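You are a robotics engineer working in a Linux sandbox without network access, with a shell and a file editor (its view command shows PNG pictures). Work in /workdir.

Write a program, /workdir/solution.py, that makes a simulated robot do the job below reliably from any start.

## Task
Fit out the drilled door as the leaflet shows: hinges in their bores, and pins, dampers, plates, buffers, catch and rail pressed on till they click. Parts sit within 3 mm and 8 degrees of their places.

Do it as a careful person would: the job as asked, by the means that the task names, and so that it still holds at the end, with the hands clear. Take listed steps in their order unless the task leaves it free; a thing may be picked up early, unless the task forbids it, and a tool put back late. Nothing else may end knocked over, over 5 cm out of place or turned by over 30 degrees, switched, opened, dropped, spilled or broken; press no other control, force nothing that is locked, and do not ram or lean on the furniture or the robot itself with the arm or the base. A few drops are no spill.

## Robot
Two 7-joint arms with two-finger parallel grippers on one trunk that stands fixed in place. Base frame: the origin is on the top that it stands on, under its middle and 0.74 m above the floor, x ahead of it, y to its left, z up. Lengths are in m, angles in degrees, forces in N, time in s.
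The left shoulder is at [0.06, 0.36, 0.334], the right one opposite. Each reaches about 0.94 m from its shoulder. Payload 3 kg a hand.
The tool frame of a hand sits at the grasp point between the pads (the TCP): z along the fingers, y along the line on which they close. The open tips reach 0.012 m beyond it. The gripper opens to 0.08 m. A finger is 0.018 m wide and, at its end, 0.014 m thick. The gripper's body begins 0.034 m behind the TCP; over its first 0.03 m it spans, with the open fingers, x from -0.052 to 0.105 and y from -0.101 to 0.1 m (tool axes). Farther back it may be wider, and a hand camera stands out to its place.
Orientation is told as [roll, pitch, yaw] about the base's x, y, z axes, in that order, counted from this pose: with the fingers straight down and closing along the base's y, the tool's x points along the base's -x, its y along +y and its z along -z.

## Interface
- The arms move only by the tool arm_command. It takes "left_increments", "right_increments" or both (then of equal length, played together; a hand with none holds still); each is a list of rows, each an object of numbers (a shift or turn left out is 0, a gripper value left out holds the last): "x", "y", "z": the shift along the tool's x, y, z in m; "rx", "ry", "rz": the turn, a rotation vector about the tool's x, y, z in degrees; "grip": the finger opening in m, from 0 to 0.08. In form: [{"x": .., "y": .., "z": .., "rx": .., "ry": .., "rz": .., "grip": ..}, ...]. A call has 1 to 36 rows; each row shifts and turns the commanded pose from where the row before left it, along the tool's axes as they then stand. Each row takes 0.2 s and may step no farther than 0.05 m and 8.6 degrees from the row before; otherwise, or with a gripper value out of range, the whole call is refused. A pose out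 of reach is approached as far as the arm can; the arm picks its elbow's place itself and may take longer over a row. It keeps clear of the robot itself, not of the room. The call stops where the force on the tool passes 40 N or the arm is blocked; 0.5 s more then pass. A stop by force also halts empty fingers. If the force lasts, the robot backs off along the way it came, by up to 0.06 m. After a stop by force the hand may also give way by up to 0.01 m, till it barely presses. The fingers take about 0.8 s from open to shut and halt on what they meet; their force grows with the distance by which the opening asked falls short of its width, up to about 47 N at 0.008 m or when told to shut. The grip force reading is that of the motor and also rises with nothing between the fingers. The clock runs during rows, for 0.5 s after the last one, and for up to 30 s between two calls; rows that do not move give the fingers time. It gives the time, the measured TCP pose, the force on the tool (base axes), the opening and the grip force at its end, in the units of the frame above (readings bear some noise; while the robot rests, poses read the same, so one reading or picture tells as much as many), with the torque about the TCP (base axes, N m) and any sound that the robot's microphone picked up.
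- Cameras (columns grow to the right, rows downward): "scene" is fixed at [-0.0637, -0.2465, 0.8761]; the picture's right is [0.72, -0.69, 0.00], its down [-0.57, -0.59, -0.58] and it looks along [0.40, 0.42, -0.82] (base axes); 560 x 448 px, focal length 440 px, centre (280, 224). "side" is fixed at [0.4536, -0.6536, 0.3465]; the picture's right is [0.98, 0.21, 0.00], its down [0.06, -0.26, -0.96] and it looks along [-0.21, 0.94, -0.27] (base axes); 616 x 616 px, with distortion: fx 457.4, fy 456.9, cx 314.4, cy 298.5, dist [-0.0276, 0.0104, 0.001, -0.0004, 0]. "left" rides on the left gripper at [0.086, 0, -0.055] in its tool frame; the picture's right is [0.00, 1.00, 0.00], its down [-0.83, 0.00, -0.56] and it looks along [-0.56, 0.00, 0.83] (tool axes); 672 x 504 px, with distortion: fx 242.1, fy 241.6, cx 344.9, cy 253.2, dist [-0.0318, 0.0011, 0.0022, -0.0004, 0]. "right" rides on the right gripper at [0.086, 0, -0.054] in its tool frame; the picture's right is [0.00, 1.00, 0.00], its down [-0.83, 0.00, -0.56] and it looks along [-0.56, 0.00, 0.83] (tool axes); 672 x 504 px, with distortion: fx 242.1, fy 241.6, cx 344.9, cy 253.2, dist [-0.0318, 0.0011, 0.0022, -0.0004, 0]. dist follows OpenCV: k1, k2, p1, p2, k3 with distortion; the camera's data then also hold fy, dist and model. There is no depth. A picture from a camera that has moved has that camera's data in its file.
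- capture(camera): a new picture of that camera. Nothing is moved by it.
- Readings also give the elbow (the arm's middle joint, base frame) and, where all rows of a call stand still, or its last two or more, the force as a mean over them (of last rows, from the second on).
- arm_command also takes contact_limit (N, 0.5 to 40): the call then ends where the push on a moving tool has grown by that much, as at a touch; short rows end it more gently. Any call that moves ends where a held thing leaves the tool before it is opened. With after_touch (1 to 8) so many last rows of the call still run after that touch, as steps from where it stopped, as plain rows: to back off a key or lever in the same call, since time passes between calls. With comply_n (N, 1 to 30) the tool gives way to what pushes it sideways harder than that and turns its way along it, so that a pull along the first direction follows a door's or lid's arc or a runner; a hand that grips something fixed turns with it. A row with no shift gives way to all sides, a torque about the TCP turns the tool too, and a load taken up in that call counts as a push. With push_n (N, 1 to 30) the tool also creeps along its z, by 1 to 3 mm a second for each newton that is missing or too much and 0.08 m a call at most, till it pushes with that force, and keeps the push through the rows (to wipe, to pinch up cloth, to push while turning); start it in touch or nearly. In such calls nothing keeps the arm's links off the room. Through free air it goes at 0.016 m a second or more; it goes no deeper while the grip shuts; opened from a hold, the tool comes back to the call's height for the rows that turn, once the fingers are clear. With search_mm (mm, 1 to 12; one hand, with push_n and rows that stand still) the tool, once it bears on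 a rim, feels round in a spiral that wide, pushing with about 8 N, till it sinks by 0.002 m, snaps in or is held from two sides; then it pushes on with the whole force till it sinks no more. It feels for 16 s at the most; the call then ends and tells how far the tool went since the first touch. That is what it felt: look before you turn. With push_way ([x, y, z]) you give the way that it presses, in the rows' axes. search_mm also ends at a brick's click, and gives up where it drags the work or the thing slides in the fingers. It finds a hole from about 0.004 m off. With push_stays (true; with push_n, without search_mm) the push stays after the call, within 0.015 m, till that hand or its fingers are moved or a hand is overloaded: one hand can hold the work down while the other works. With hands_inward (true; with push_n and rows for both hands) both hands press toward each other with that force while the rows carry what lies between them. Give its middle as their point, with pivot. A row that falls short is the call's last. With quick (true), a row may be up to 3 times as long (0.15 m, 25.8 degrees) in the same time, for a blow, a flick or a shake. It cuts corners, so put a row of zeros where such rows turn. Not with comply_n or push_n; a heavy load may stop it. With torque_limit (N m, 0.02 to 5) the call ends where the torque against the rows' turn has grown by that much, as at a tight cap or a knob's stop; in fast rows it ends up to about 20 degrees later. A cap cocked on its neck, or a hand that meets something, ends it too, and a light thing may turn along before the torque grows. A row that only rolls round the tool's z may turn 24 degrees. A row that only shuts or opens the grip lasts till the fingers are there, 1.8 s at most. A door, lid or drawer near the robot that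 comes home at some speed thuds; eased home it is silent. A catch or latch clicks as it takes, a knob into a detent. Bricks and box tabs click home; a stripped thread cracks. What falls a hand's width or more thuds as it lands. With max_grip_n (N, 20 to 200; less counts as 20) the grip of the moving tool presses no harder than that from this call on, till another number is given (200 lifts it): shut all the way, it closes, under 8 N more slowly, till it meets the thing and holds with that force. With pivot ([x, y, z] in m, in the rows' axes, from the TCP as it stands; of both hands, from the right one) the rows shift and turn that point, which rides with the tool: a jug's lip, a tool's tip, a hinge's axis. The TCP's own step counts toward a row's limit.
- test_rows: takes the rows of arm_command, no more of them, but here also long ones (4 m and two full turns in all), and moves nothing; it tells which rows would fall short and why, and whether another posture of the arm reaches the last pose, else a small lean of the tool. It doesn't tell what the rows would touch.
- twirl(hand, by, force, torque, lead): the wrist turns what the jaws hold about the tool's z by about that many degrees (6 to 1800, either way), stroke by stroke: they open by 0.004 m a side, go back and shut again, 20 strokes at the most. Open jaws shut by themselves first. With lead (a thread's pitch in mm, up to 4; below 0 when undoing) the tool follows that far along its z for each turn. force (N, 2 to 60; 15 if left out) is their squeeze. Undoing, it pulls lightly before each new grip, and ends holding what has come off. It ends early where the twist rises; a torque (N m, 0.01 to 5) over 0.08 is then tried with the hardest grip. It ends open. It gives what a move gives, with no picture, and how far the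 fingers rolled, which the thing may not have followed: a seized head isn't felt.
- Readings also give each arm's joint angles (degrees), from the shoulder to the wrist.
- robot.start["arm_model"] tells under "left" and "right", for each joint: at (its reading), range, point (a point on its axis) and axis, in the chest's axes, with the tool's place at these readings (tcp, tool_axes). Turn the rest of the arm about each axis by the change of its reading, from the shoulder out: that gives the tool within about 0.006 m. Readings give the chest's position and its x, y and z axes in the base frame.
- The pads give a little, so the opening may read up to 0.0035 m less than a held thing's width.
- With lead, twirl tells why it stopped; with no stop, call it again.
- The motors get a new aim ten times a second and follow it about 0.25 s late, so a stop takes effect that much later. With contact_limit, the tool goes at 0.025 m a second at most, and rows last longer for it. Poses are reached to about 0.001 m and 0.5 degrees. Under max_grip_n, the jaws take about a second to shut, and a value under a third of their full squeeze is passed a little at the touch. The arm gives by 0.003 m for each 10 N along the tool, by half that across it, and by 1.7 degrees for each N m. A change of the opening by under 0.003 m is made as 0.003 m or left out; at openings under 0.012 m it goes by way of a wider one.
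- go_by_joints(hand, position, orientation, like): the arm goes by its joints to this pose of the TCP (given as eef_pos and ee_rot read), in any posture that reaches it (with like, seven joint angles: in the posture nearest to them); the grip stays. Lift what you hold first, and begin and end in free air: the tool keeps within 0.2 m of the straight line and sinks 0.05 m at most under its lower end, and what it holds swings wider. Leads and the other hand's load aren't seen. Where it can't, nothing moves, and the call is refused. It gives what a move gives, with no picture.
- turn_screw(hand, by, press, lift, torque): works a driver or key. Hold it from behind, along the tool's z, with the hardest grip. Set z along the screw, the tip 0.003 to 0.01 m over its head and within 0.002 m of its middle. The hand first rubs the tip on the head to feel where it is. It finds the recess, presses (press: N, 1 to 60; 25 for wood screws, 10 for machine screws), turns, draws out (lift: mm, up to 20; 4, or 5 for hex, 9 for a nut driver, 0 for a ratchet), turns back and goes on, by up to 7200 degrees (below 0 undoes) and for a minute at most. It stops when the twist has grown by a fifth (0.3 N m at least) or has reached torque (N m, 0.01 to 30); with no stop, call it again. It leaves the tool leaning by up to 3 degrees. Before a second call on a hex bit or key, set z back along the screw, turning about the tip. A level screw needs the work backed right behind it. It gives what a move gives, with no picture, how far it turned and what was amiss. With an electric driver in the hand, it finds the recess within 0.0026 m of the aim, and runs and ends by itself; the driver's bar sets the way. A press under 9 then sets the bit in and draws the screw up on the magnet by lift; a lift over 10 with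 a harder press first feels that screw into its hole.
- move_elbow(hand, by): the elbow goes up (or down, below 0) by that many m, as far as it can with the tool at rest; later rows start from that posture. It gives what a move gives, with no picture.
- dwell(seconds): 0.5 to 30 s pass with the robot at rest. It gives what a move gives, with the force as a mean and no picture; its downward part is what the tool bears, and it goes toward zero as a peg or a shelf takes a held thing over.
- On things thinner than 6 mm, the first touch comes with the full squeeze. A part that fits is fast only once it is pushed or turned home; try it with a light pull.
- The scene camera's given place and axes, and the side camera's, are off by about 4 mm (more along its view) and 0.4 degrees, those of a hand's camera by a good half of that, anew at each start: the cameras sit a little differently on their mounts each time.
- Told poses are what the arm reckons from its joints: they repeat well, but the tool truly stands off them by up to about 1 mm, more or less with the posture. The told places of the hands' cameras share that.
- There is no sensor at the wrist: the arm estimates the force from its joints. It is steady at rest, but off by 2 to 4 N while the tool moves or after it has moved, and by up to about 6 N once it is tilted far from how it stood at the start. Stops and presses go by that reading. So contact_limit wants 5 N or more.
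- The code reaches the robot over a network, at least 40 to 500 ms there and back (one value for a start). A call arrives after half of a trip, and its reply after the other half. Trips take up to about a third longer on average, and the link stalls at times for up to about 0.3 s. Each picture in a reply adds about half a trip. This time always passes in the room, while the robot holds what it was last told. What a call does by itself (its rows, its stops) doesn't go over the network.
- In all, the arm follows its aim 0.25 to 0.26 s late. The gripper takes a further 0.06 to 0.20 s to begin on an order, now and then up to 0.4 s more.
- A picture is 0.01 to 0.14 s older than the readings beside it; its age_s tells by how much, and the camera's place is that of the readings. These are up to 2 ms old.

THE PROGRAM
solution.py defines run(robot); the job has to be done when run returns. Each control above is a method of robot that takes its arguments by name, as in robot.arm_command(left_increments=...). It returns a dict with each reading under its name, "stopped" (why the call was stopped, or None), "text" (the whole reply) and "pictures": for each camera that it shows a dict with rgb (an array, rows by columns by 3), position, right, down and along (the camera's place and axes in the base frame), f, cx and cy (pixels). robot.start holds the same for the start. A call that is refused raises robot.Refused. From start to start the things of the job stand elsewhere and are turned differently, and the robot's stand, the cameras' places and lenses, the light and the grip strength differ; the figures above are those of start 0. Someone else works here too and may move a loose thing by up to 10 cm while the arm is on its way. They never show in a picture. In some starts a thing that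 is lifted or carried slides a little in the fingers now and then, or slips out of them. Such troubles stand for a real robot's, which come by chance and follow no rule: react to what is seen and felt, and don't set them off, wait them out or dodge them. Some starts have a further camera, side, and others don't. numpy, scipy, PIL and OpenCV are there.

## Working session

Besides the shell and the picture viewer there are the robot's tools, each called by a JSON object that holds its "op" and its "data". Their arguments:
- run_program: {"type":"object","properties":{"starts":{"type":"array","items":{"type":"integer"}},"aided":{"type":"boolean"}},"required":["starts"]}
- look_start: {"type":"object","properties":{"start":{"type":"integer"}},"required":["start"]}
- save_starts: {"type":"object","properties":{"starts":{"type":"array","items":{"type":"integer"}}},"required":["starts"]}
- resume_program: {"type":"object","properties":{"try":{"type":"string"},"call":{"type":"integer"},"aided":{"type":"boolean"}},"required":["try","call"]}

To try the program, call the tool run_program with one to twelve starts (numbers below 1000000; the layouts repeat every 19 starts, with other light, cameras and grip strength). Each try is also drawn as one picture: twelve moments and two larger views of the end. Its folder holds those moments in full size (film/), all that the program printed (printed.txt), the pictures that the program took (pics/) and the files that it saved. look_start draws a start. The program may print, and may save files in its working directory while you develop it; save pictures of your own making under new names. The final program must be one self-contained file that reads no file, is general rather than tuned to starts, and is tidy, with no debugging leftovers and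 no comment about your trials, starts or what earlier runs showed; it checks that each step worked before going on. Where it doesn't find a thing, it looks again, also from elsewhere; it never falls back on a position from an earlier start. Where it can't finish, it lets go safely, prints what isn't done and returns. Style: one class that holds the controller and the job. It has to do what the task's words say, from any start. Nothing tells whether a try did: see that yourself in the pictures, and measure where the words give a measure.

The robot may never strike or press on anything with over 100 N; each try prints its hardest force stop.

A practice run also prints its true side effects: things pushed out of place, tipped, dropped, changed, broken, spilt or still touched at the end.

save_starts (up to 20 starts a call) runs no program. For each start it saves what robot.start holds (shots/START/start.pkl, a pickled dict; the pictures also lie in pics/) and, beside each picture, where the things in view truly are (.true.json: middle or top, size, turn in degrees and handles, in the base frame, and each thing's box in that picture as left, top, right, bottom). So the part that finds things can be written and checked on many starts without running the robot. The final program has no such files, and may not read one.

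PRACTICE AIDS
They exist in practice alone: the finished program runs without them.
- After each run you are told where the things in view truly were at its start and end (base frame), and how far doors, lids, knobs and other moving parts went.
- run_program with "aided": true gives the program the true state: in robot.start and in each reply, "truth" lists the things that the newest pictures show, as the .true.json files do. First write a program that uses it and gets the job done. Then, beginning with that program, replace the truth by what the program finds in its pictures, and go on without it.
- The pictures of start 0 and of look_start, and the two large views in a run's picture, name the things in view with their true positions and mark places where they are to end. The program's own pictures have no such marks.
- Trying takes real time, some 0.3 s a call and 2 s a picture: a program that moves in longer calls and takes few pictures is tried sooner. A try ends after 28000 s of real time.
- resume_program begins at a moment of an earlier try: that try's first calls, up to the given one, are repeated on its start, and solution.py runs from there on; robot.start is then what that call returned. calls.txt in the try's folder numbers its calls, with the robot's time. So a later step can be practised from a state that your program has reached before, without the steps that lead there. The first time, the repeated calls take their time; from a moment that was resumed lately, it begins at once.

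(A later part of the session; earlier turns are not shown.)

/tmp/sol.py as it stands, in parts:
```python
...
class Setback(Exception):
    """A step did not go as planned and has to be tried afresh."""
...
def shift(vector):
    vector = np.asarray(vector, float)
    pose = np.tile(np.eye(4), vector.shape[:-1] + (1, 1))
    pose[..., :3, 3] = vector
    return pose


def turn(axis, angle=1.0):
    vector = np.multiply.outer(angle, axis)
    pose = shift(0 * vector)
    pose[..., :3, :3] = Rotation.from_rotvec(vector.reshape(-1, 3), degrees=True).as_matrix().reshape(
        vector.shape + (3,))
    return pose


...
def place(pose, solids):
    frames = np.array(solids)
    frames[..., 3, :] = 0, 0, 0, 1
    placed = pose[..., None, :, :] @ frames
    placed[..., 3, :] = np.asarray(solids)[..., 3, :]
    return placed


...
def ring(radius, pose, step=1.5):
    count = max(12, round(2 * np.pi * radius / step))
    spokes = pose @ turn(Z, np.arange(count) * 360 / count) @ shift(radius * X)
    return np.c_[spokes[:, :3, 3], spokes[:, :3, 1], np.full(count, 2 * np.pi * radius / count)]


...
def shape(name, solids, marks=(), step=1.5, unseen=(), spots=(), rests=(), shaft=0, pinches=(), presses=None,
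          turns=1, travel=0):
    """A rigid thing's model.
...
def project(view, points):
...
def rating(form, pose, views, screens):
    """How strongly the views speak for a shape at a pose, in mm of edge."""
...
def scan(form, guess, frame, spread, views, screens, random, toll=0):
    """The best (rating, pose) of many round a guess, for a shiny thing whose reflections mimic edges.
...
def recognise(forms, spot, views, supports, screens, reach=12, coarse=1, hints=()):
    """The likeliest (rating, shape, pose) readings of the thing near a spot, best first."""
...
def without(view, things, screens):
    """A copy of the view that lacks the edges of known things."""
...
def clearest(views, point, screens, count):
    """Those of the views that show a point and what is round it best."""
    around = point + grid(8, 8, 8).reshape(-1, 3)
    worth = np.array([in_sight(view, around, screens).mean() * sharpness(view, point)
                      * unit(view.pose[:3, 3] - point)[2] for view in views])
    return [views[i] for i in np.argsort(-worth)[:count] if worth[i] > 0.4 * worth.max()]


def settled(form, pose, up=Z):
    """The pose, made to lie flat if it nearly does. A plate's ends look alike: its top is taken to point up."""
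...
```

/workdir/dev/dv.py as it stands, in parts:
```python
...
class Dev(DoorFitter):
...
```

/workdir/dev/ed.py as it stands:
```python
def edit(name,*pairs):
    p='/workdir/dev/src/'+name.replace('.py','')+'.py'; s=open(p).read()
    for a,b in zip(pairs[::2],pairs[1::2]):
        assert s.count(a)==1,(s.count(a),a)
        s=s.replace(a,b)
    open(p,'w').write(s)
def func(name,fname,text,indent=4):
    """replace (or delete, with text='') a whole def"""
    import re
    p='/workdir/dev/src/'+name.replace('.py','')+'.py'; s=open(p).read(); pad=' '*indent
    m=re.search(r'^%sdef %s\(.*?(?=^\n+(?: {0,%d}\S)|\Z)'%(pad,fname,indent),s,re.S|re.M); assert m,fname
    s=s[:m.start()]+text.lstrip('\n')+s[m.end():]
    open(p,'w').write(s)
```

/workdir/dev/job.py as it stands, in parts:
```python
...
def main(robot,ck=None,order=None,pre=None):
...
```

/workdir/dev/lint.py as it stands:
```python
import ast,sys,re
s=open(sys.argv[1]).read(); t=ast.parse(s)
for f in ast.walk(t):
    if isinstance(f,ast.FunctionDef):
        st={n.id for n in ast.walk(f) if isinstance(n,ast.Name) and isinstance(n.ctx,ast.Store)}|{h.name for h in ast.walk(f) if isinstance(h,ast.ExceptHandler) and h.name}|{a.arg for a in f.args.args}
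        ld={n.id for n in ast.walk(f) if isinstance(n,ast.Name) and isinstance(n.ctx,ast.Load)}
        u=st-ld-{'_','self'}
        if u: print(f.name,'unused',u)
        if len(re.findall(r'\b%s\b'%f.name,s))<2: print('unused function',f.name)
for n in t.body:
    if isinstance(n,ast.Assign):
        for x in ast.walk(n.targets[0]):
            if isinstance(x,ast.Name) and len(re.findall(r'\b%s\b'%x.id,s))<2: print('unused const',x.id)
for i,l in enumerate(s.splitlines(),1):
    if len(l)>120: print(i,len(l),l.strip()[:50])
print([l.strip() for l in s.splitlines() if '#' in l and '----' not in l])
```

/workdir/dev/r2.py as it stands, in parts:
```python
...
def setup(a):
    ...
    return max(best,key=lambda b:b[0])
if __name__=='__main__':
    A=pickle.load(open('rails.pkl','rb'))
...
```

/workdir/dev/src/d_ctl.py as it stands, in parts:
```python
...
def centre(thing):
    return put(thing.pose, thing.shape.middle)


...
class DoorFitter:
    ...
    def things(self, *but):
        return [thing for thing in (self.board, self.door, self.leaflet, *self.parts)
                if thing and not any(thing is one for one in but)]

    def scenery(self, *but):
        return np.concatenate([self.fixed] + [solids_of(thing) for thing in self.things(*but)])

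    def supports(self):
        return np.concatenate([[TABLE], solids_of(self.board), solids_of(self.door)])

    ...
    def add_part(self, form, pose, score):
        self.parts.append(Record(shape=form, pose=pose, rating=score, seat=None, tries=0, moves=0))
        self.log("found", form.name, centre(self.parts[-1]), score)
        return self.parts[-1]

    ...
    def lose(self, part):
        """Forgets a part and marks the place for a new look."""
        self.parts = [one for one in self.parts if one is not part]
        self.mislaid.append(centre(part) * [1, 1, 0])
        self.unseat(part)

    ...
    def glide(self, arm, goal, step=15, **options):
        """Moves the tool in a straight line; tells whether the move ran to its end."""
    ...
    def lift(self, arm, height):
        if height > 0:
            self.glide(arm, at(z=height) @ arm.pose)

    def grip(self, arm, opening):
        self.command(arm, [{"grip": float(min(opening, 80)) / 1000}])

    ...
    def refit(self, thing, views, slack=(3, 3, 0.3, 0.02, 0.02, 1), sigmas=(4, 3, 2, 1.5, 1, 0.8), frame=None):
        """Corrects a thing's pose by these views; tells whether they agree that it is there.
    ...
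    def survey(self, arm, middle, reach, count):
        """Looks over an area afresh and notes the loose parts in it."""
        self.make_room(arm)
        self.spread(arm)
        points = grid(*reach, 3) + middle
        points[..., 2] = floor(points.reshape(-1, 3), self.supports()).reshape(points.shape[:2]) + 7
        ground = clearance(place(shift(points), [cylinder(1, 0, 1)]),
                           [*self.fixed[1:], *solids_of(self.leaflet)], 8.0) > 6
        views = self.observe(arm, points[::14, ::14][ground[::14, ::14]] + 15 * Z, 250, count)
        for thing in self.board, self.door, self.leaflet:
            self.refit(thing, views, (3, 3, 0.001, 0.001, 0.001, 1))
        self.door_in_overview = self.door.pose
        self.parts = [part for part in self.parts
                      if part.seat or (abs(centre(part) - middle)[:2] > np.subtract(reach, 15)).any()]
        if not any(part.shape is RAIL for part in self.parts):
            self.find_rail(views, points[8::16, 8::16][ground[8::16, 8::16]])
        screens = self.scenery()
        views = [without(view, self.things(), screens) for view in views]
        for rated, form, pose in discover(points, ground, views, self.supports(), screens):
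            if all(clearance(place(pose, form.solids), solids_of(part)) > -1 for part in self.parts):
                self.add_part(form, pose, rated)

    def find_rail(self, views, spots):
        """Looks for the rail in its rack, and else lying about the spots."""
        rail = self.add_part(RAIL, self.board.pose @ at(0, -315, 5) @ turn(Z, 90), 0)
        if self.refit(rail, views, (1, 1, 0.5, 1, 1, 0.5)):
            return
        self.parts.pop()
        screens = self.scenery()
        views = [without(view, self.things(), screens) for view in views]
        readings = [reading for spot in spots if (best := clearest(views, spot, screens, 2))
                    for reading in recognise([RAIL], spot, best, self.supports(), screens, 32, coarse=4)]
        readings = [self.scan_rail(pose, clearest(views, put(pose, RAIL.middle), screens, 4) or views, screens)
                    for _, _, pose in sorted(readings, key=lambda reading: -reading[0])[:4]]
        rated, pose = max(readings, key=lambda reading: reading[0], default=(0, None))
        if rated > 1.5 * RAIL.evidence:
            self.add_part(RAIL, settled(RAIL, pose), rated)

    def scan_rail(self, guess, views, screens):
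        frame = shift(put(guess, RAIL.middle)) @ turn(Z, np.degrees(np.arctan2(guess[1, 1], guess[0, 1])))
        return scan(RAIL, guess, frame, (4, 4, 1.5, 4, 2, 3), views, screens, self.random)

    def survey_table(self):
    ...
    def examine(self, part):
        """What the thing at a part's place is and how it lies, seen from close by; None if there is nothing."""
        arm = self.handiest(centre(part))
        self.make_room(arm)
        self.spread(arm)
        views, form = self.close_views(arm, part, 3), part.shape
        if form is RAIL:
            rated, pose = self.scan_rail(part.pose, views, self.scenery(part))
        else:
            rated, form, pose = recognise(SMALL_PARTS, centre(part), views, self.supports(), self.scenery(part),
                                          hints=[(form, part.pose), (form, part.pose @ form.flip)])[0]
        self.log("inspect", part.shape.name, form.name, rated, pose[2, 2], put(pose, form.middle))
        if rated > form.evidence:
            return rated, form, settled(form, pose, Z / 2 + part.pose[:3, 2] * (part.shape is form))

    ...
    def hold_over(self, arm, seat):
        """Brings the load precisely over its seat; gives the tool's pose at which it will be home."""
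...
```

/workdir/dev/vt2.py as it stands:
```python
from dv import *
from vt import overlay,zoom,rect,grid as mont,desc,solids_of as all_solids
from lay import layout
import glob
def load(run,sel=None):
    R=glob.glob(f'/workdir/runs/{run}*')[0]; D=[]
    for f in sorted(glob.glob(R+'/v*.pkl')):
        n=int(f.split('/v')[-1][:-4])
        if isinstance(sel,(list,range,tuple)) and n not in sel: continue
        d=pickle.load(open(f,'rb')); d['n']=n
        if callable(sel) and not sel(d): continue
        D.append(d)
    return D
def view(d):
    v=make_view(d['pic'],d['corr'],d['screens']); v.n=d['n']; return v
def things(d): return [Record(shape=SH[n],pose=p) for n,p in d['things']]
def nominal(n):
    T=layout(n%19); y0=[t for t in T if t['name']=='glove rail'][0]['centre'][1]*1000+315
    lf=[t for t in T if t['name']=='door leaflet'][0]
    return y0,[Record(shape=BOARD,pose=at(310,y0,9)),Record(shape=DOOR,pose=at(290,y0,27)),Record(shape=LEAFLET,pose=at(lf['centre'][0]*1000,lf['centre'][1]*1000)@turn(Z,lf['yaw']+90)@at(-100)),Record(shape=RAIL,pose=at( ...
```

```bash
cd /workdir/dev; cat src/b_things.py
```

```text
from a_geo import *


# ---------------------------------------------------------------- the things

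def at(x=0.0, y=0.0, z=0.0):
    return shift([x, y, z])


def line(a, b, step):
    """Edge samples: rows of point, direction and length."""
    a, b = np.array([a, b], float)
    count = max(1, round(norm(b - a) / step))
    points = a + np.outer((np.arange(count) + 0.5) / count, b - a)
    return np.c_[points, np.tile(np.r_[unit(b - a), norm(b - a) / count], (count, 1))]


def ring(radius, pose, step=1.5):
    count = max(12, round(2 * np.pi * radius / step))
    spokes = pose @ turn(Z, np.arange(count) * 360 / count) @ shift(radius * X)
    return np.c_[spokes[:, :3, 3], spokes[:, :3, 1], np.full(count, 2 * np.pi * radius / count)]


def rectangle(x, y, pose, step=1.5):
    corners = put(pose, [[x, y, 0], [-x, y, 0], [-x, -y, 0], [x, -y, 0]])
    return np.vstack([line(corners[i - 1], corners[i], step) for i in range(4)])


def shape(name, solids, marks=(), step=1.5, unseen=(), spots=(), rests=(), shaft=0, pinches=(), presses=None,
          turns=1, travel=0):
    """A rigid thing's model.

    Marks are edges beside those of the solids; unseen solids have no edges. Spots are (point, the way
    it faces, tint). Rests are the directions that can point down when it lies loose. It looks the same
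    in so many turns about its z, and goes home by travel from where it first meets its seat.
    """
    edges = list(marks)
    for solid in solids:
        pose, (x, y, z, is_round) = np.r_[solid[:3], [[0, 0, 0, 1]]], solid[3]
        for end in (pose @ at(z=z), pose @ at(z=-z)):
            edges.append(ring(x, end, step) if is_round else rectangle(x, y, end, step))
        if not is_round:
            edges += [line(*put(pose, [[a, b, -z], [a, b, z]]), step) for a in (x, -x) for b in (y, -y)]
    edges = np.vstack(edges)
    middle = (edges[:, :3].min(0) + edges[:, :3].max(0)) / 2
    every_solid = np.array([*solids, *unseen])
    radius = norm(edges[:, :3] - middle, axis=1).max()
    return Record(name=name, solids=every_solid, turned=[s for s in solids if s[3, 3]], edges=edges, step=step,
                  middle=middle, radius=radius, evidence=0.9 * min(radius, 45), spots=spots, rests=rests,
                  shaft=shaft, travel=travel or shaft, symmetry=turn(Z, np.arange(turns) * 360 / turns),
                  flip=shift(middle) @ turn(X, 180) @ shift(-middle), presses=presses,
                  grasps=np.concatenate([grasps(every_solid, *pinch) for pinch in pinches]) if pinches else None)


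GRASP = np.dtype([("pose", float, (4, 4)), ("width", float), ("opening", float), ("use", int), ("cost", float)])
MOVING, PASSING, FITTING, DRAGGING = range(4)
ON_X, ON_Z = turn(Z, 90), turn(X, 90)


def listed(poses, width, opening, cost, use=MOVING):
    found = np.zeros(len(poses), GRASP)
    found["pose"], found["width"], found["opening"], found["use"], found["cost"] = poses, width, opening, use, cost
    return found


def grasps(solids, pinch, width, use, cost=0.0):
    """The ways to close the fingers on a point along the y of the pinch, and what they are good for."""
    on_pad = np.array([[x, 0, z] for x in (0, 5.5, -5.5) for z in (8.5, 3.5)])
    poses = combine(pinch, turn(Z, [0, 180]), turn(Y, np.arange(0, 360, 15)), shift(-on_pad))
    found = listed(poses, width, width + SPREAD, cost + np.tile(0.08 * abs(on_pad).sum(1), 48), use)
    way_in = place(at(z=-12), hand_solids(width + SPREAD))
    return found[clearance(place(poses, np.concatenate([hand_solids(width + 4), way_in])), solids, 2.0) > 1.4]


def pushes(spot, opening, leans=()):
    """The ways to set the fingertips on a spot that faces up: squarely, or leaning with their edge on it."""
    poses, costs = [DOWN], [0]
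    for lean, beyond, side in product(leans, (0, 2.5, 5), (1, -1)):
        poses.append(at(side * beyond) @ DOWN @ turn(Y, side * lean) @ at(side * 9))
        costs.append(0.3 + beyond * lean / 50 + 0.3 * (beyond == 0))
    return listed(combine(spot, turn(Z, [0, 180]), poses, at(z=-12)), opening, opening, costs * 2)


def rough_grasps(form, pose, traits):
    """Grasps of a part at this pose, each by its yaw, pitch, roll, the part's place on the pads and the play."""
    yaw, pitch, roll, across, depth, play = traits.T
    tools = turn(Z, yaw) @ DOWN @ turn(Y, pitch) @ turn(X, roll)
    tools = inv(pose) @ shift(put(pose, form.middle + 3 * Z * (form.shaft > 0))) @ tools
    solids = place(inv(tools), form.solids)
    x, y, z = np.moveaxis(abs(solids[..., 1, :3]) * solids[..., 3, :3], 2, 0)
    half = z + np.where(solids[..., 3, 3] > 0, np.hypot(x, y), x + y)
    low, high = (solids[..., 1, 3] - half).min(1), (solids[..., 1, 3] + half).max(1)
    cost = (0.03 * across ** 2 + 0.015 * depth ** 2 + 0.1 * (high - low - np.min(high - low)) + (roll / 12) ** 2
            + 0.15 * (SPREAD - play) ** 2 + 100 * (high - low > 70))
    return listed(tools @ shift(np.c_[-across, (low + high) / 2, -depth]), high - low, high - low + play, cost)


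def breed(judge, low, high, random):
    """Rows of traits that the judge finds little fault with. The first trait is a yaw, which is kept varied."""
    low, high = np.r_[-180, low], np.r_[180, high]
    traits = random.uniform(low, high, (4000, len(low)))
    for scatter in 0.15, 0.1, 0.07, 0.05, 0.03, 0.02:
        order = np.argsort(judge(traits))
        best = np.concatenate([order[(traits[order, 0] + 180) // 20 == sector][:5] for sector in range(18)])
        traits = traits[best] + random.normal(0, scatter, (14, len(best), len(low))) * np.minimum(high - low, 85)
        traits = np.clip(traits.reshape(-1, len(low)), low, high)
    return traits[np.argsort(judge(traits))]


def tight_grasps(form, pose, obstacles, random):
    """Grasps from all sides that fit into a tight place; they are only good for moving the part."""
    def faults(traits):
        found = rough_grasps(form, pose, traits)
        tools, hands = pose @ found["pose"], hands_of(found)
        gap = np.min([clearance(place(tools @ at(z=z), hands), obstacles, 3.0) for z in (0, -20)], 0)
        gap = np.minimum(gap, clearance(place(found["pose"], PALM[:3]), form.solids, 5.0) - 2)
        return 0.25 * found["cost"] + (traits[:, 1] / 70) ** 2 - gap - np.minimum(gap, 1)

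    return rough_grasps(form, pose, breed(faults, [-40, -20, -6.5, 3, 3], [45, 20, 6.5, 10, SPREAD], random))


def strokes(spot, pull, obstacles, random):
    """Trails of tool poses along which the shut fingertips stay on a spot that lags behind a level pull."""
    def trails(traits):
        yaw, pitch, roll, touch = *traits[:, :3].T, traits[:, 3:]
        tools = shift(spot) @ turn(Z, yaw) @ DOWN @ turn(Y, pitch) @ turn(X, roll) @ shift(-np.c_[touch, 12 + 0 * yaw])
        way = pull @ tools[:, :3, :2] + 1e-9
        share = np.minimum(1.7 * (([9, 14] + np.sign(way) * touch) / abs(way)).min(1), 1)
        return shift(np.linspace(0, np.outer(share, pull), 3)) @ tools

    def faults(traits):
        tools = trails(traits)
        gap = clearance(place(tools, hand_solids(0)), obstacles, 3.0).min(0)
        return (traits[:, 1] / 50) ** 2 - gap - np.minimum(gap, 1.5) - norm(tools[2] - tools[0], axis=(1, 2)) / 12

    return trails(breed(faults, [-25, -12, -7, -11], [25, 12, 7, 11], random))


def hands_of(grasps, margin=0):
    """The solids of the open hand for each grasp, with a margin round the palm."""
    return np.concatenate([fingers(grasps["opening"]), np.tile(grown(PALM, margin), (len(grasps), 1, 1, 1))], 1)


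DARK, ORANGE, BLUE = range(3)


def peg(name, radii, heights, tint, *rests):
    """A shaft with a head on it, by the radii and the upper ends of the shaft, the head and its crown."""
    (thin, wide, crown), (shaft, rim, length) = radii, heights
    return shape(name, [cylinder(thin, 1.2, shaft), cylinder(wide, shaft, rim)],
                 [ring(thin - 1.4, at(), 1), ring(crown, at(z=length), 1)], step=1.0,
                 unseen=[cylinder(thin - 1.4, 0, 1.2), cylinder(crown, rim, length)], rests=(-Z, Z, X, *rests),
                 shaft=shaft, turns=24, spots=[([0, 0, z], 0 * Z, tint) for z in (4, shaft, shaft + 3)],
                 pinches=[(at(z=rim - 2.4), 2 * wide, FITTING), (at(z=shaft - 5), 2 * thin, PASSING),
                          (at(z=shaft - 6.3), 2 * thin, PASSING, 0.4)],
                 presses=pushes(at(z=length), 0, (1, 6, 12, 20, 27)))


TABLE = box(-300, 900, -1000, 1000, -100, 0)
TABLE_TOP = np.array([390, 610])
TRUNK = [cylinder(48, 0, 95), box(-95, 62, -40, 40, 90, 122), cylinder(28, 0, 900, at(z=100) @ turn(Y, -14.5))]
BOARD = shape("board", [box(-135, 135, -254, -226, 0, 16), box(-85, 85, -329, -301, 0, 16),
                        box(-140, -112, -329, -301, 0, 16)],
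              [ring(3.8 if x < 50 else 2.7, at(x, -240, 16)) for x in range(-115, 116, 46)]
              + [ring(4.8, at(-126, -315, 16)), rectangle(153, 378, at(), 4), rectangle(155, 380, at(z=-9), 4)],
              step=4, unseen=[box(-155, 155, -380, 380, -9, 0)])
DOOR_THICKNESS = 18
DOOR = shape("door", [box(-110, 110, -180, 180, -DOOR_THICKNESS, 0)],
             [ring(radius, at(x, y * side)) for x, y, radius in (
                 (87.5, 105, 17.3), (81.5, 129, 3.8), (81.5, 81, 3.8), (-25, 64, 3.7), (-90, 155, 2.5))
              for side in (1, -1)] + [ring(4.8, at(-88))], step=4)
SHEET = turn(Y, -60)
LEAFLET = shape("leaflet", [box(8, 305, -210, 210, -1, 0, SHEET)],
                [rectangle(43.5, y, SHEET @ at(x, side * y), 4) for x, y, side in (
                    (58.5, 100.5, 1), (58.5, 100.5, -1), (232.5, 100.5, 1), (232.5, 100.5, -1), (145.5, 50.2, 1),
                    (145.5, 50.2, -1))] + [rectangle(34, 56, SHEET @ at(53, -101), 2)],
                step=8, unseen=[box(0, 305, -210, 210, -150, -1, SHEET)])

HINGE = shape(
    "hinge", [cylinder(17, 0, 12), box(-15, 3, -33, 33, 12, 13.5), box(-3.8, 16.3, -10.2, 10.2, 13.5, 21.3),
              box(3.3, 14.7, -7.7, 7.7, 21.3, 69.3)],
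    [ring(4, at(-6, y, 13.5)) for y in (24, -24)] + [ring(2.6, at(3.3, 0, z) @ turn(Y, 90)) for z in (33, 57)],
    rests=(-Z, [1, 0, 0.035], [-1, 0, 0.3], [0.7, 0.7, 0.1], [0.7, -0.7, 0.1], [-0.5, 0.75, 0.4], [-0.5, -0.75, 0.4]),
    pinches=[(at(9, 0, 60), 16, FITTING), (at(9, 0, 60) @ ON_X, 12, FITTING, 0.5), (at(9, 0, 34), 16, PASSING),
             (at(9, 0, 34) @ ON_X, 12, PASSING), (at(0, 0, 6), 34, PASSING, 1)], travel=12)
DAMPER = shape(
    "damper", [box(-8.75, 8.75, -10.75, 10.75, 0, 22), box(-21.65, -8.75, -8.6, 8.6, 0.5, 21.2)],
    [rectangle(6, 8, at(z=z)) for z in (0, 22)] + [ring(4.65, at(-15.6, 0, 22.1))],
    spots=[([-15.6, 0, 22], Z, BLUE)] * 4 + [([0, 0, 22], Z, DARK), ([0, 0, 0], -Z, DARK)],
    rests=(-Z, Z, X, -X, Y, -Y), travel=48, presses=pushes(at(z=22), 18.5),
    pinches=[(at(0, 0, 16), 21.5, FITTING), (at(-6.5, 0, 17) @ ON_X, 30.5, FITTING, 1),
             (at(0, 0, 4.5), 21.5, PASSING), (at(-15, 0, 10.5), 17, PASSING),
             (at(-6.5, 0, 4.5) @ ON_X, 30.5, PASSING), (at(-5, 0, 11) @ ON_Z, 22, PASSING)])
PLATE = shape(
    "plate", [box(-8.85, 8.85, -10.85, 10.85, 0, 24), box(8.85, 11.5, -25.8, 25.8, 3.7, 20.3)],
    [rectangle(6, 8, at(z=z)) for z in (0, 24)] + [ring(3.75, at(8.7, y, 12) @ turn(Y, 90)) for y in (18.5, -18.5)],
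    spots=[([0, 0, 24], Z, DARK), ([0, 0, 0], -Z, DARK)] * 2,
    rests=(-Z, Z, X, -X, [-0.66, 0.75, 0], [-0.66, -0.75, 0]), travel=26, presses=pushes(at(z=24), 18.5),
    pinches=[(at(-2.5, 0, 18.5), 21.5, FITTING), (at(1.5, 0, 17) @ ON_X, 20.5, FITTING),
             (at(-2.5, 0, 4.5), 21.5, PASSING), (at(-2.5, 0, 12) @ ON_Z, 24, PASSING),
             (at(10.25, 20, 12) @ ON_X, 3, PASSING, 1), (at(10.25, -20, 12) @ ON_X, 3, PASSING, 1)])
HELD_PLATE = Record(**{**vars(PLATE), "spots": ()})
PIN = peg("pin", (3.5, 5.9, 5.2), (12.3, 21.1, 21.7), DARK)
BUFFER = peg("buffer", (2.1, 6.9, 5.5), (9.1, 18.5, 19.6), ORANGE, [0.85, 0, 0.53], [0.85, 0, -0.53])
CATCH = peg("catch", (4.2, 8.85, 5.55), (12, 19.9, 21.4), BLUE, [0.92, 0, -0.39])
BAR = at(z=45) @ ACROSS
RAIL = shape(
    "rail", [cylinder(6, -81.2, 81.2, BAR)] + [
        cylinder(radius, z0, z1, at(y=y)) for y in (64, -64) for radius, z0, z1 in ((3.5, 2.4, 11), (5.5, 11, 40))],
    [ring(5.2, BAR @ at(z=z), 2.5) for z in (82, -82)] + [ring(2, at(0, y, 0.3)) for y in (64, -64)],
    unseen=[cylinder(5.2, -82, 82, BAR)] + [cylinder(2, 0.3, 2.4, at(y=y)) for y in (64, -64)],
    step=2.5, rests=(X,), shaft=11, turns=2, presses=pushes(at(z=51) @ ON_X, 0),
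    pinches=[(at(z=45) @ turn(Y, 17) @ ON_X, 12, FITTING), (at(0, 64, 26) @ ON_X, 11, PASSING),
             (at(0, 64, 26), 11, PASSING), (at(0, 35, 45) @ turn(Y, 6) @ ON_Z, 12, PASSING)])
# The rail is fitted with the hand leaning aside and its camera above the bar, so that it sees a post.
RAIL.grasps["use"][(RAIL.grasps["pose"] @ CAMERA)[:, 2, 3] < 65] = PASSING
SMALL_PARTS = (HINGE, DAMPER, PLATE, PIN, BUFFER, CATCH)

CUPS = [at(87.5, y, -12) for y in (105, -105)]
SEATS = ([(HINGE, cup) for cup in CUPS] + [(PIN, cup @ at(-6, y, 1.5)) for cup in CUPS for y in (24, -24)]
         + [(DAMPER, cup @ at(9, 0, 22)) for cup in CUPS] + [(PLATE, cup @ at(9, 0, 44)) for cup in CUPS]
         + [(BUFFER, at(-90, y, -9)) for y in (155, -155)] + [(CATCH, at(-88, 0, -12)), (RAIL, at(-25, 0, -11))])
```

```bash
cd /workdir/dev; cat > r4.py <<'EOF'
from r2 import *
A=pickle.load(open('rails.pkl','rb'))
ims=[]
for i in (8,9):
    c,views,points,ground,cen,T=setup(A[i]); scr=c.scenery()
    for v in clearest(views,cen,scr,3):
        p=project(v,cen[None])[0].astype(int)
        im=np.pad(v.rgb.astype(np.uint8),((150,150),(150,150),(0,0)))[p[1]:p[1]+300,p[0]:p[0]+300]
        ims.append(cv2.resize(im,None,fx=1.5,fy=1.5))
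while len(ims)<6: ims.append(ims[0]*0)
cv2.imwrite('/workdir/dev/t.png',np.vstack([np.hstack(ims[:3]),np.hstack(ims[3:6])])[...,::-1])
EOF
python3 r4.py
```

```text
(no output)
```

View /workdir/dev/t.png

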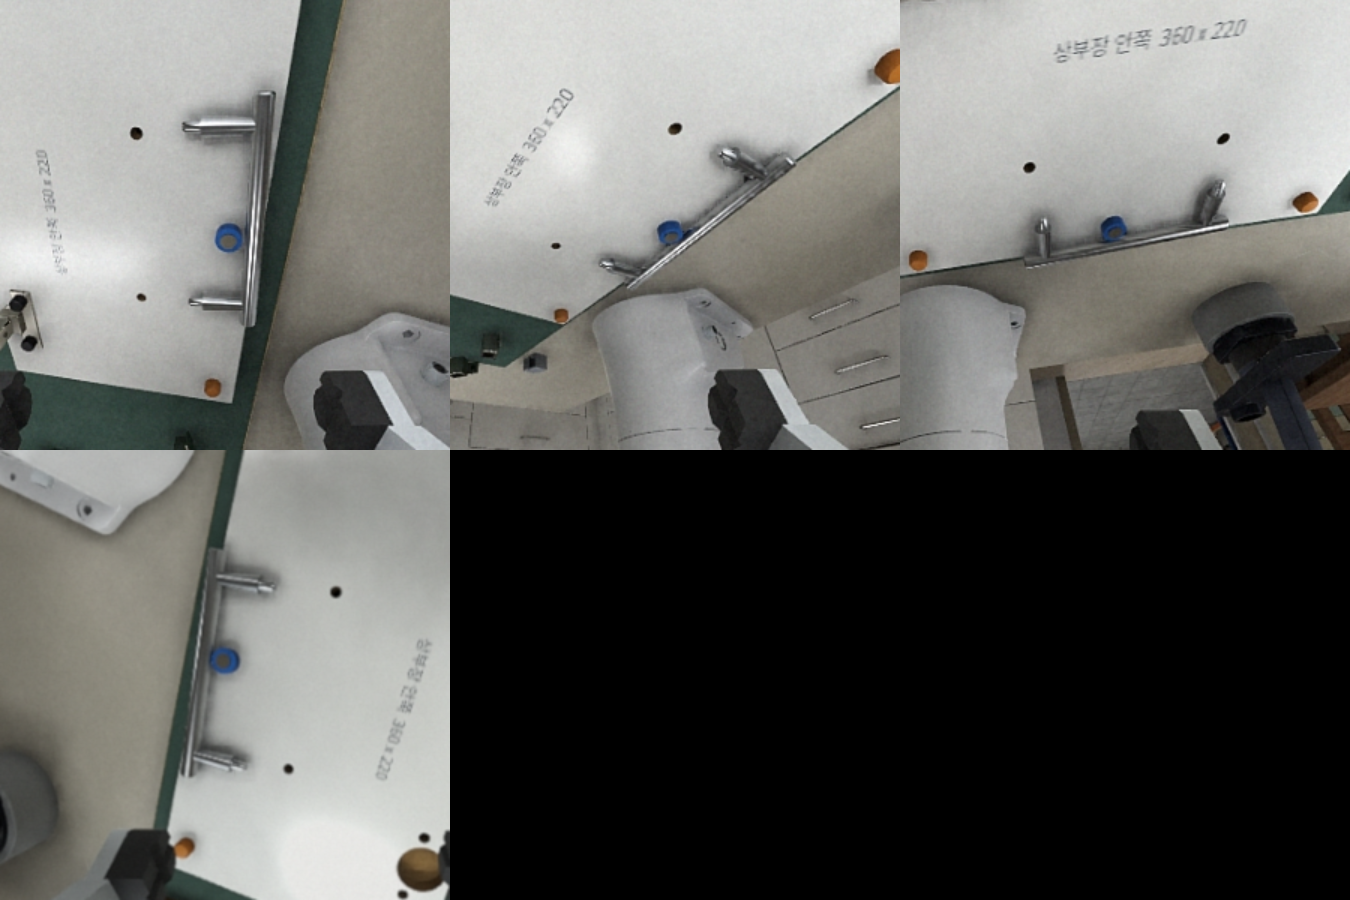

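```bash
cd /workdir/dev; cat > r5.py <<'EOF'
from r2 import *
from multiprocessing import Pool
A=pickle.load(open('rails.pkl','rb'))
def work(i):
    c,views,points,ground,cen,T=setup(A[i]); scr=c.scenery()
    W=[without(v,c.things(),scr) for v in views]
    spots=points[8::16,8::16][ground[8::16,8::16]]
    R=[r for s in spots if (b:=clearest(W,s,scr,2)) for r in recognise([RAIL],s,b,c.supports(),scr,32,coarse=4)]
    R=sorted(R,key=lambda r:-r[0])
    return i,[(r[0],r[2]) for r in R]
if __name__=='__main__':
    with Pool(2) as p: D=dict(p.map(work,[0,1,2,3,4,5,6,7,8,9,10,11,12,13,14,15,16,17],1))
    pickle.dump(D,open('railc.pkl','wb'))
    for i,R in D.items():
        cen=np.array(A[i][4]['centre'])*1000
        e=[norm(put(p,RAIL.middle)-cen) for _,p in R]
        print(i,A[i][0],A[i][2][:4],A[i][3][0],len(R),'top',[(round(r),round(x)) for (r,_),x in zip(R[:6],e)],'true ranks',[(k,round(R[k][0])) for k in range(len(R)) if e[k]<8][:3])
EOF
export OMP_NUM_THREADS=1; time timeout 570 python3 r5.py
```

```text
0 027_start56 look r 72 top [(120, 1), (110, 1), (35, 117), (26, 117), (17, 47), (15, 23)] true ranks [(0, 120), (1, 110)]
1 027_start60 look l 72 top [(74, 5), (66, 7), (18, 17), (11, 118), (8, 109), (4, 41)] true ranks [(0, 74), (1, 66)]
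2 035_start107 look r 72 top [(103, 5), (84, 5), (80, 2), (55, 4), (1, 124), (1, 68)] true ranks [(0, 103), (1, 84), (2, 80)]
3 035_start107 look r 70 top [(35, 271), (27, 317), (22, 254), (19, 276), (11, 272), (9, 249)] true ranks []
4 035_start107 surv l 284 top [(72, 2), (62, 363), (61, 8), (53, 642), (44, 20), (41, 658)] true ranks [(0, 72), (2, 61), (6, 39)]
5 035_start107 surv r 272 top [(44, 270), (40, 10), (39, 11), (36, 5), (15, 241), (11, 606)] true ranks [(3, 36), (80, -30)]
6 037_start132 look r 72 top [(112, 4), (56, 6), (53, 16), (40, 40), (33, 39), (33, 39)] true ranks [(0, 112), (1, 56), (6, 18)]
7 037_start93 look r 72 top [(68, 33), (67, 33), (53, 10), (49, 39), (47, 36), (46, 6)] true ranks [(5, 46), (8, 6)]
8 040_start87 look r 70 top [(52, 7), (47, 3), (9, 2), (8, 76), (3, 75), (3, 35)] true ranks [(0, 52), (1, 47), (2, 9)]
9 040_start87 surv l 274 top [(36, 4), (35, 22), (31, 229), (25, 4), (25, 679), (21, 168)] true ranks [(0, 36), (3, 25)]
10 040_start87 surv r 270 top [(42, 21), (25, 25), (22, 626), (15, 39), (15, 574), (7, 56)] true ranks [(44, -18)]
11 040_start87 look l 60 top [(35, 708), (34, 658), (33, 708), (24, 630), (17, 703), (11, 673)] true ranks []
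12 040_start87 look l 72 top [(-6, 310), (-7, 305), (-13, 355), (-13, 307), (-14, 220), (-15, 346)] true ranks []
13 040_start87 surv l 274 top [(88, 5), (66, 191), (56, 201), (38, 637), (33, 641), (31, 731)] true ranks [(0, 88)]
14 040_start87 surv r 270 top [(25, 274), (23, 273), (18, 592), (18, 7), (18, 7), (8, 584)] true ranks [(3, 18), (4, 18), (8, 4)]
15 040_start87 surv l 274 top [(69, 3), (46, 187), (46, 187), (46, 38), (39, 21), (37, 8)] true ranks [(0, 69)]
16 040_start87 surv r 270 top [(29, 282), (22, 5), (17, 269), (16, 478), (8, 356), (8, 387)] true ranks [(1, 22), (39, -9), (40, -9)]
17 040_start87 surv l 274 top [(96, 4), (76, 188), (76, 196), (75, 188), (46, 194), (40, 27)] true ranks [(0, 96), (7, 30)]
real	4m36.703s
user	8m21.083s
sys	0m13.882s
```

```bash
cd /workdir/dev; cat > r6.py <<'EOF'
from r2 import *
from multiprocessing import Pool
A=pickle.load(open('rails.pkl','rb')); D=pickle.load(open('railc.pkl','rb'))
POSTS=shape("posts",list(RAIL.solids[1:5]),[ring(2, at(0, y, 0.3)) for y in (64, -64)],step=2.5,unseen=[RAIL.solids[0]])
def work(i):
    c,views,points,ground,cen,T=setup(A[i]); scr=c.scenery()
    out=[]
    for r0,p in D[i][:6]:
        b=clearest(views,put(p,RAIL.middle),scr,4) or views
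        r,p=c.scan_rail(p,b,scr)
        W=[without(v,c.things(),np.concatenate([scr,place(p,RAIL.solids)])) for v in b]
        out.append((r0,r,rating(RAIL,p,W,scr),rating(POSTS,p,W,scr),norm(put(p,RAIL.middle)-cen),len(b),p))
    return i,out
if __name__=='__main__':
    with Pool(2) as p: E=dict(p.map(work,list(D),1))
    pickle.dump(E,open('raile.pkl','wb'))
    for i,o in E.items(): print(i,' | '.join('%s%.0f %.0f %.0f n%d'%('*' if x[4]<5 else '~%d '%x[4] if x[4]<50 else '',x[1],x[2],x[3],x[5]) for x in o))
EOF
export OMP_NUM_THREADS=1; time timeout 570 python3 r6.py
```

```text
real	9m30.012s
user	0m0.626s
sys	0m0.062s
```

```bash
cd /workdir/dev; pkill -f r6.py; cat > r6b.py <<'EOF'
from r6 import *
t=time.time()
c,views,points,ground,cen,T=setup(A[8]); scr=c.scenery(); print('setup',time.time()-t)
r0,p=D[8][0]
b=clearest(views,put(p,RAIL.middle),scr,4) or views
t=time.time(); r,p=c.scan_rail(p,b,scr); print(len(b),r,time.time()-t)
t=time.time(); q=fit(RAIL,D[8][0][1],b,scr,(3,3,1,2,2,2))[0]; print(rating(RAIL,q,b,scr),time.time()-t)
EOF
export OMP_NUM_THREADS=1; timeout 200 python3 r6b.py
```

```text
setup 0.6918859481811523
4 106.34599100574775 9.119582891464233
76.37122942959384 0.10324406623840332
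```

```bash
cd /workdir/dev; export OMP_NUM_THREADS=1; nohup python3 r6.py > r6.out 2>&1 &
sleep 570; cat /workdir/dev/r6.out
```

```text
0 *113 112 11 n4 | *114 113 12 n4 | 45 -24 0 n4 | 20 3 -2 n4 | ~42 56 56 -14 n3 | *105 104 6 n4
1 *115 110 20 n4 | *115 110 20 n4 | *114 110 20 n4 | 56 -31 -1 n4 | 39 -29 -1 n4 | ~38 70 70 -8 n4
2 *112 111 28 n4 | *111 111 16 n4 | *112 111 28 n4 | *112 111 26 n4 | 10 -4 1 n4 | 1 0 0 n4
3 30 7 -1 n4 | 29 26 0 n3 | 19 10 -25 n4 | 43 5 -5 n4 | 43 5 -4 n4 | 14 -3 -27 n3
4 *115 114 19 n3 | 24 16 -1 n7 | *115 114 18 n3 | 39 39 -8 n3 | *115 114 19 n3 | 43 43 -1 n3
5 44 -11 -4 n7 | ~6 98 98 17 n1 | ~6 102 102 11 n1 | *104 104 25 n1 | 74 20 -1 n3 | 71 71 -10 n2
6 *113 112 19 n4 | *113 112 17 n4 | *113 112 18 n4 | ~40 69 68 -12 n3 | ~39 65 64 -20 n3 | ~39 74 72 -9 n3
7 ~33 49 33 -47 n4 | ~33 49 29 -48 n4 | ~5 95 80 -5 n4 | ~39 37 20 -49 n4 | ~36 37 30 -17 n4 | ~6 106 86 2 n4
8 *106 91 12 n4 | *107 94 12 n4 | *107 93 13 n4 | 12 10 2 n4 | 3 0 0 n4 | ~27 18 -1 0 n4
9 *121 84 18 n1 | ~19 23 -7 -1 n7 | 68 13 -4 n3 | *113 44 19 n1 | 42 42 3 n4 | 37 -2 -6 n7
10 ~13 41 26 2 n7 | ~11 40 26 3 n7 | 72 72 -12 n4 | ~28 19 -3 0 n7 | 88 88 -6 n1 | 60 27 -17 n1
11 50 50 -17 n4 | 69 69 4 n4 | 72 72 3 n4 | 67 67 3 n4 | 68 68 0 n4 | 71 71 -11 n3
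12 9 -5 -1 n4 | 8 -7 -1 n4 | 4 -0 -1 n4 | 8 -34 -8 n4 | 2 -0 0 n4 | 1 -1 0 n4
13 *134 88 27 n2 | 57 10 1 n7 | 58 13 1 n7 | 68 68 -10 n2 | 59 59 -24 n2 | 37 37 -23 n2
14 4 -29 -19 n7 | 3 -31 -19 n7 | 55 55 -18 n3 | ~10 97 -22 7 n2 | ~6 99 10 -4 n2 | 40 40 -1 n2
15 *129 97 8 n2 | 77 51 2 n7 | 77 51 2 n7 | ~35 113 81 -11 n1 | ~33 28 -20 -2 n7 | *129 97 9 n2
16 16 -13 -13 n7 | *89 40 8 n3 | 16 -18 -13 n7 | 47 47 -0 n2 | 23 -22 -4 n7 | 12 1 0 n7
17 *148 111 43 n1 | 71 66 4 n7 | 70 65 3 n7 | 72 66 4 n7 | 86 43 3 n4 | ~39 26 -17 -2 n7
```

```bash
cd /workdir/dev; cp -r src src_040; cat > e1.py <<'EOF'
from ed import edit
edit('b_things', '''SMALL_PARTS = (''', '''# Any long, straight edge looks like the bar, so the posts count most when the rail is sought.
LOST_RAIL = Record(**{**vars(RAIL), "turned": RAIL.turned + 2 * RAIL.turned[1:]})
SMALL_PARTS = (''')
edit('d_ctl', '''        self.parts = [part for part in self.parts
                      if part.seat or (abs(centre(part) - middle)[:2] > np.subtract(reach, 15)).any()]
''', '''        self.parts = [part for part in self.parts if part.seat or part.shape is RAIL and part.rating and not part.tries
                      or (abs(centre(part) - middle)[:2] > np.subtract(reach, 15)).any()]
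''', '''        """Looks for the rail in its rack, and else lying about the spots."""
        rail = self.add_part(RAIL, self.board.pose @ at(0, -315, 5) @ turn(Z, 90), 0)
        if self.refit(rail, views, (1, 1, 0.5, 1, 1, 0.5)):
            return
        self.parts.pop()
        screens = self.scenery()
        views = [without(view, self.things(), screens) for view in views]
        readings = [reading for spot in spots if (best := clearest(views, spot, screens, 2))
                    for reading in recognise([RAIL], spot, best, self.supports(), screens, 32, coarse=4)]
        readings = [self.scan_rail(pose, clearest(views, put(pose, RAIL.middle), screens, 4) or views, screens)
                    for _, _, pose in sorted(readings, key=lambda reading: -reading[0])[:4]]
        rated, pose = max(readings, key=lambda reading: reading[0], default=(0, None))
        if rated > 1.5 * RAIL.evidence:
            self.add_part(RAIL, settled(RAIL, pose), rated)

    def scan_rail(self, guess, views, screens):
        frame = shift(put(guess, RAIL.middle)) @ turn(Z, np.degrees(np.arctan2(guess[1, 1], guess[0, 1])))
        return scan(RAIL, guess, frame, (4, 4, 1.5, 4, 2, 3), views, screens, self.random)
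''', '''        """Looks for the rail in its rack and, once it is missed there, also lying about the spots."""
        racked = self.board.pose @ at(0, -315, 5) @ turn(Z, 90)
        if not self.seats[-1].steps:
            if self.refit(self.add_part(RAIL, racked, 0), views, (1, 1, 0.5, 1, 1, 0.5)):
                return
            self.parts.pop()
        screens = self.scenery()
        bare = [without(view, self.things(), screens) for view in views]
        readings = [reading for spot in spots if (best := clearest(bare, spot, screens, 2))
                    for reading in recognise([LOST_RAIL], spot, best, self.supports(), screens, 32, coarse=4)]
        guesses = [pose for _, _, pose in sorted(readings, key=lambda reading: -reading[0])[:5]]
        readings = [self.scan_rail(LOST_RAIL, pose, best, screens) for pose in guesses + [racked]
                    if (best := clearest(views, put(pose, RAIL.middle), screens, 4))]
        self.log("rail guesses", [(round(r), put(p, RAIL.middle).round().tolist()) for r, p in readings])
        rated, pose = max(readings, key=lambda reading: reading[0], default=(0, None))
        if rated > 2.2 * RAIL.evidence:
            self.add_part(RAIL, settled(RAIL, pose), rated)

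    def scan_rail(self, form, guess, views, screens):
        frame = shift(put(guess, RAIL.middle)) @ turn(Z, np.degrees(np.arctan2(guess[1, 1], guess[0, 1])))
        return scan(form, guess, frame, (4, 4, 1.5, 4, 2, 3), views, screens, self.random)
''', '''self.scan_rail(part.pose, views, self.scenery(part))''', '''self.scan_rail(form, part.pose, views, self.scenery(part))''')
EOF
PYTHONPATH=. python3 e1.py
cat > r7.py <<'EOF'
from r2 import *
from multiprocessing import Pool
A=pickle.load(open('rails.pkl','rb'))
def work(i):
    c,views,points,ground,cen,T=setup(A[i]); c.seats[-1].steps=1
    out=[]
    c.log=lambda *a: out.append(a)
    t=time.time(); n=len(c.parts); c.find_rail(views,points[8::16,8::16][ground[8::16,8::16]])
    g=[a[1] for a in out if a[0]=='rail guesses'][0]
    print(i,A[i][2][:4],[(r,round(norm(np.array(p)-cen))) for r,p in g],'%.0fs'%(time.time()-t),flush=True)
if __name__=='__main__':
    with Pool(2) as p: p.map(work,[7,8,9,10,11,14,16,17,1,3,5,6,13,15],1)
EOF
export OMP_NUM_THREADS=1; nohup python3 r7.py > r7.out 2>&1 &
sleep 560; cat /workdir/dev/r7.out
```

```text
7 look [(125, 6), (116, 2), (55, 69), (56, 68), (4, 43)] 67s
8 look [(137, 1), (137, 1), (137, 1), (138, 1), (7, 323)] 74s
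9 surv [(209, 9), (221, 8), (63, 468), (-5, 336)] 63s
10 surv [(-34, 327)] 59s
11 look [(63, 705), (5, 734), (66, 685), (-7, 322)] 39s
14 surv [(100, 2), (112, 8), (-17, 315)] 73s
17 surv [(247, 5), (249, 2), (21, 334)] 52s
16 surv [(127, 5), (126, 1), (125, 1), (128, 1), (-27, 322)] 96s
3 look [(-15, 330)] 22s
1 look [(168, 2), (168, 2), (168, 2), (59, 314)] 63s
5 surv [(163, 4), (158, 4), (159, 5), (25, 569), (13, 304)] 72s
6 look [(173, 2), (173, 2), (173, 2), (173, 2), (39, 311)] 79s
13 surv [(192, 2), (192, 2), (62, 432), (64, 737), (-13, 336)] 81s
15 surv [(183, 2), (184, 2)] 63s
```

```bash
cd /workdir/dev; cat ../solution.py; echo -----; cat job.py; echo ----; cat launcher.py; echo ---; sed -n 1,120p dv.py; cat ev.sh
```

```text
import sys; sys.path.insert(0,'/workdir/dev')
from job import *
Dev.push=lambda s,arm,force: DoorFitter.push(s,arm,min(force,11) if arm.load else force)
def run(robot): main(robot,order=[0,2,3,10,11,12,13])
-----
from dv import *
import traceback
def main(robot,ck=None,order=None,pre=None):
    try:
        if not ck:
            c=Dev(Spy(robot))
            if order: c.seats=[c.seats[i] for i in order]
            if pre: pre(c)
            return c.run()
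        c=Dev.resume(Spy(robot),'/workdir/runs/'+ck); c.note(robot.start)
        if pre: pre(c)
        try:
            if order: c.seats=[c.seats[i] for i in order]+[s for i,s in enumerate(c.seats) if i not in order and s.done]
            c.fill_seats()
        except Setback as e: print('Stopped',e)
        c.finish()
    except Exception: traceback.print_exc(file=sys.stdout)
----
import sys; sys.path.insert(0,'/workdir/dev')
from job import main
def run(robot): main(robot)
---
"""dev subclass: logging and recording"""
from devkit import *
from d_ctl import *
import inspect as insp
NAMES={'cup hinge':HINGE,'hinge damper':DAMPER,'cross plate':PLATE,'locking pin':PIN,'door buffer':BUFFER,'catch button':CATCH,'glove rail':RAIL}
SH={f.name:f for f in SMALL_PARTS+(RAIL,BOARD,DOOR,LEAFLET)}
class Dev(DoorFitter):
    k=0; save=True
    def log(s,*a,dump=None):
        s.robot.log('   ',*[round(float(x),2) if isinstance(x,np.floating) else x for x in a])
        if dump and s.save: pickle.dump(dump,open('d%03d.pkl'%s.k,'wb'))
    def capture(s,arm):
        r=s.robot.capture(camera=arm.name); s.k+=1
        own=s.body(arm); own=own[norm(own[:,:3,3]-put(arm.pose,CAMERA[:3,3]),axis=1)>50]
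        scr=np.concatenate([own,s.body(s.other(arm))])
        tag='/'.join(f.function for f in insp.stack(0)[5:0:-1] if f.function not in('run','<listcomp>','observe','<module>','_run_code','_run_module_as_main','fill','advance'))
        pic=dict(r['pictures'][arm.name])
        if s.save:
            pickle.dump(dict(pic=pic,screens=scr,arm=arm.name,tag=tag,T=arm.pose,q=arm.joints,opening=arm.opening,truth=r.get('truth'),corr=arm.correction,
             things=[(t.shape.name,t.pose) for t in s.things()],load=arm.load and (arm.load.shape.name,arm.load.pose)),open('v%03d.pkl'%s.k,'wb'))
        s.robot.log('    view',s.k,tag)
        return make_view(pic,arm.correction,scr)
    def compare(s,part):
        T=[t for t in s.robot.truth or () if NAMES.get(t['name']) is part.shape]
        if T:
            t=min(T,key=lambda t:norm(np.array(t['centre'])*1000-centre(part)))
            s.log('TRUTH',part.shape.name,np.array(t['centre'])*1000,'yaw',t['yaw'],'tilt',t['tilt'],'mine-true',centre(part)-np.array(t['centre'])*1000,'my tilt %.0f yaw %.0f'%(180-tilt(part.pose),np.degrees(np.arctan2(part.pose[1,0],part.pose[0,0]))-90))

    def checkpoint(s):
        if not s.save: return
        d={k:v for k,v in vars(s).items() if k!='robot'}
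        with open('ck%04d.pkl'%s.robot.n,'wb') as f: P(f).dump(d)
        s.robot.log('    CHECKPOINT',s.robot.n)
    @classmethod
    def resume(cls,robot,path):
        s=cls.__new__(cls); s.__dict__.update(U(open(path,'rb')).load()); [vars(t).setdefault('misses',0) for t in s.seats]; s.robot=robot; robot.n=int(path[-8:-4]); return s
class P(pickle.Pickler):
    def persistent_id(s,o): return o.name if isinstance(o,Record) and hasattr(o,'edges') else None
class U(pickle.Unpickler):
    def persistent_load(s,n): return SH[n]
#!/bin/bash
# ev.sh RUN: event overview
awk '/^#[0-9]/{n=$1;t=$2} /SETBACK|SEATED|PRESSED|pushed|searched|height|REFUSED|hinge off|plans/{print n,t,$0}' /workdir/runs/$1/log.txt | sed -e 's/  */ /g' -e 's/np.float64//g' -e 's/it found no way there.*like.://' -e "s/plans \([a-z]*\) .*/plan \1/" | awk '{if($3=="height"||$3=="pushed"||$3=="searched"||$3=="plan"){$1="";$2=""; printf "%s;",$0} else print $0}' | sed 's/  */ /g' | cut -c1-${W:-200}
```

```bash
cd /workdir/dev; cat > ../solution.py <<'EOF'
import sys; sys.path.insert(0,'/workdir/dev')
from job import *
def insert(s,arm,seat):
    s.dropped=getattr(s,'dropped',0)
    if seat.shape is RAIL and s.dropped<2:
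        s.dropped+=1
        s.hold_over(arm,seat)
        rg=np.random.default_rng(int(abs(s.door.pose[1,3])*1000)+s.dropped)
        s.lift(arm,rg.uniform(45,80))
        s.glide(arm,at(rg.uniform(-60,30),rg.uniform(-120,120))@arm.pose)
        part,arm.load=arm.load,None
        s.grip(arm,40); s.lose(part); s.lift(arm,40)
        raise Setback('released for the test')
    return DoorFitter.insert(s,arm,seat)
Dev.insert=insert
def run(robot): main(robot,order=[12,13])
EOF
python3 lint.py src/d_ctl.py | head
```

```text
unused function __init__
390 126 self.log("refit", thing.shape.name, (pose - thing.
409 140 self.log("workplace", [(pose[:3, 3], turn_vector(p
434 150 self.log("calibrated", len(views), matched / visib
695 125 self.log("plans", form.name, [(p.arm.name[0], "MPF
804 177 self.log("load", form.name, len(views), ratings, s
822 158 self.log("load rail", len(views), rated, (inv(fram
972 127 self.log("pushed", (part.pose - self.target(seat))
[]
```

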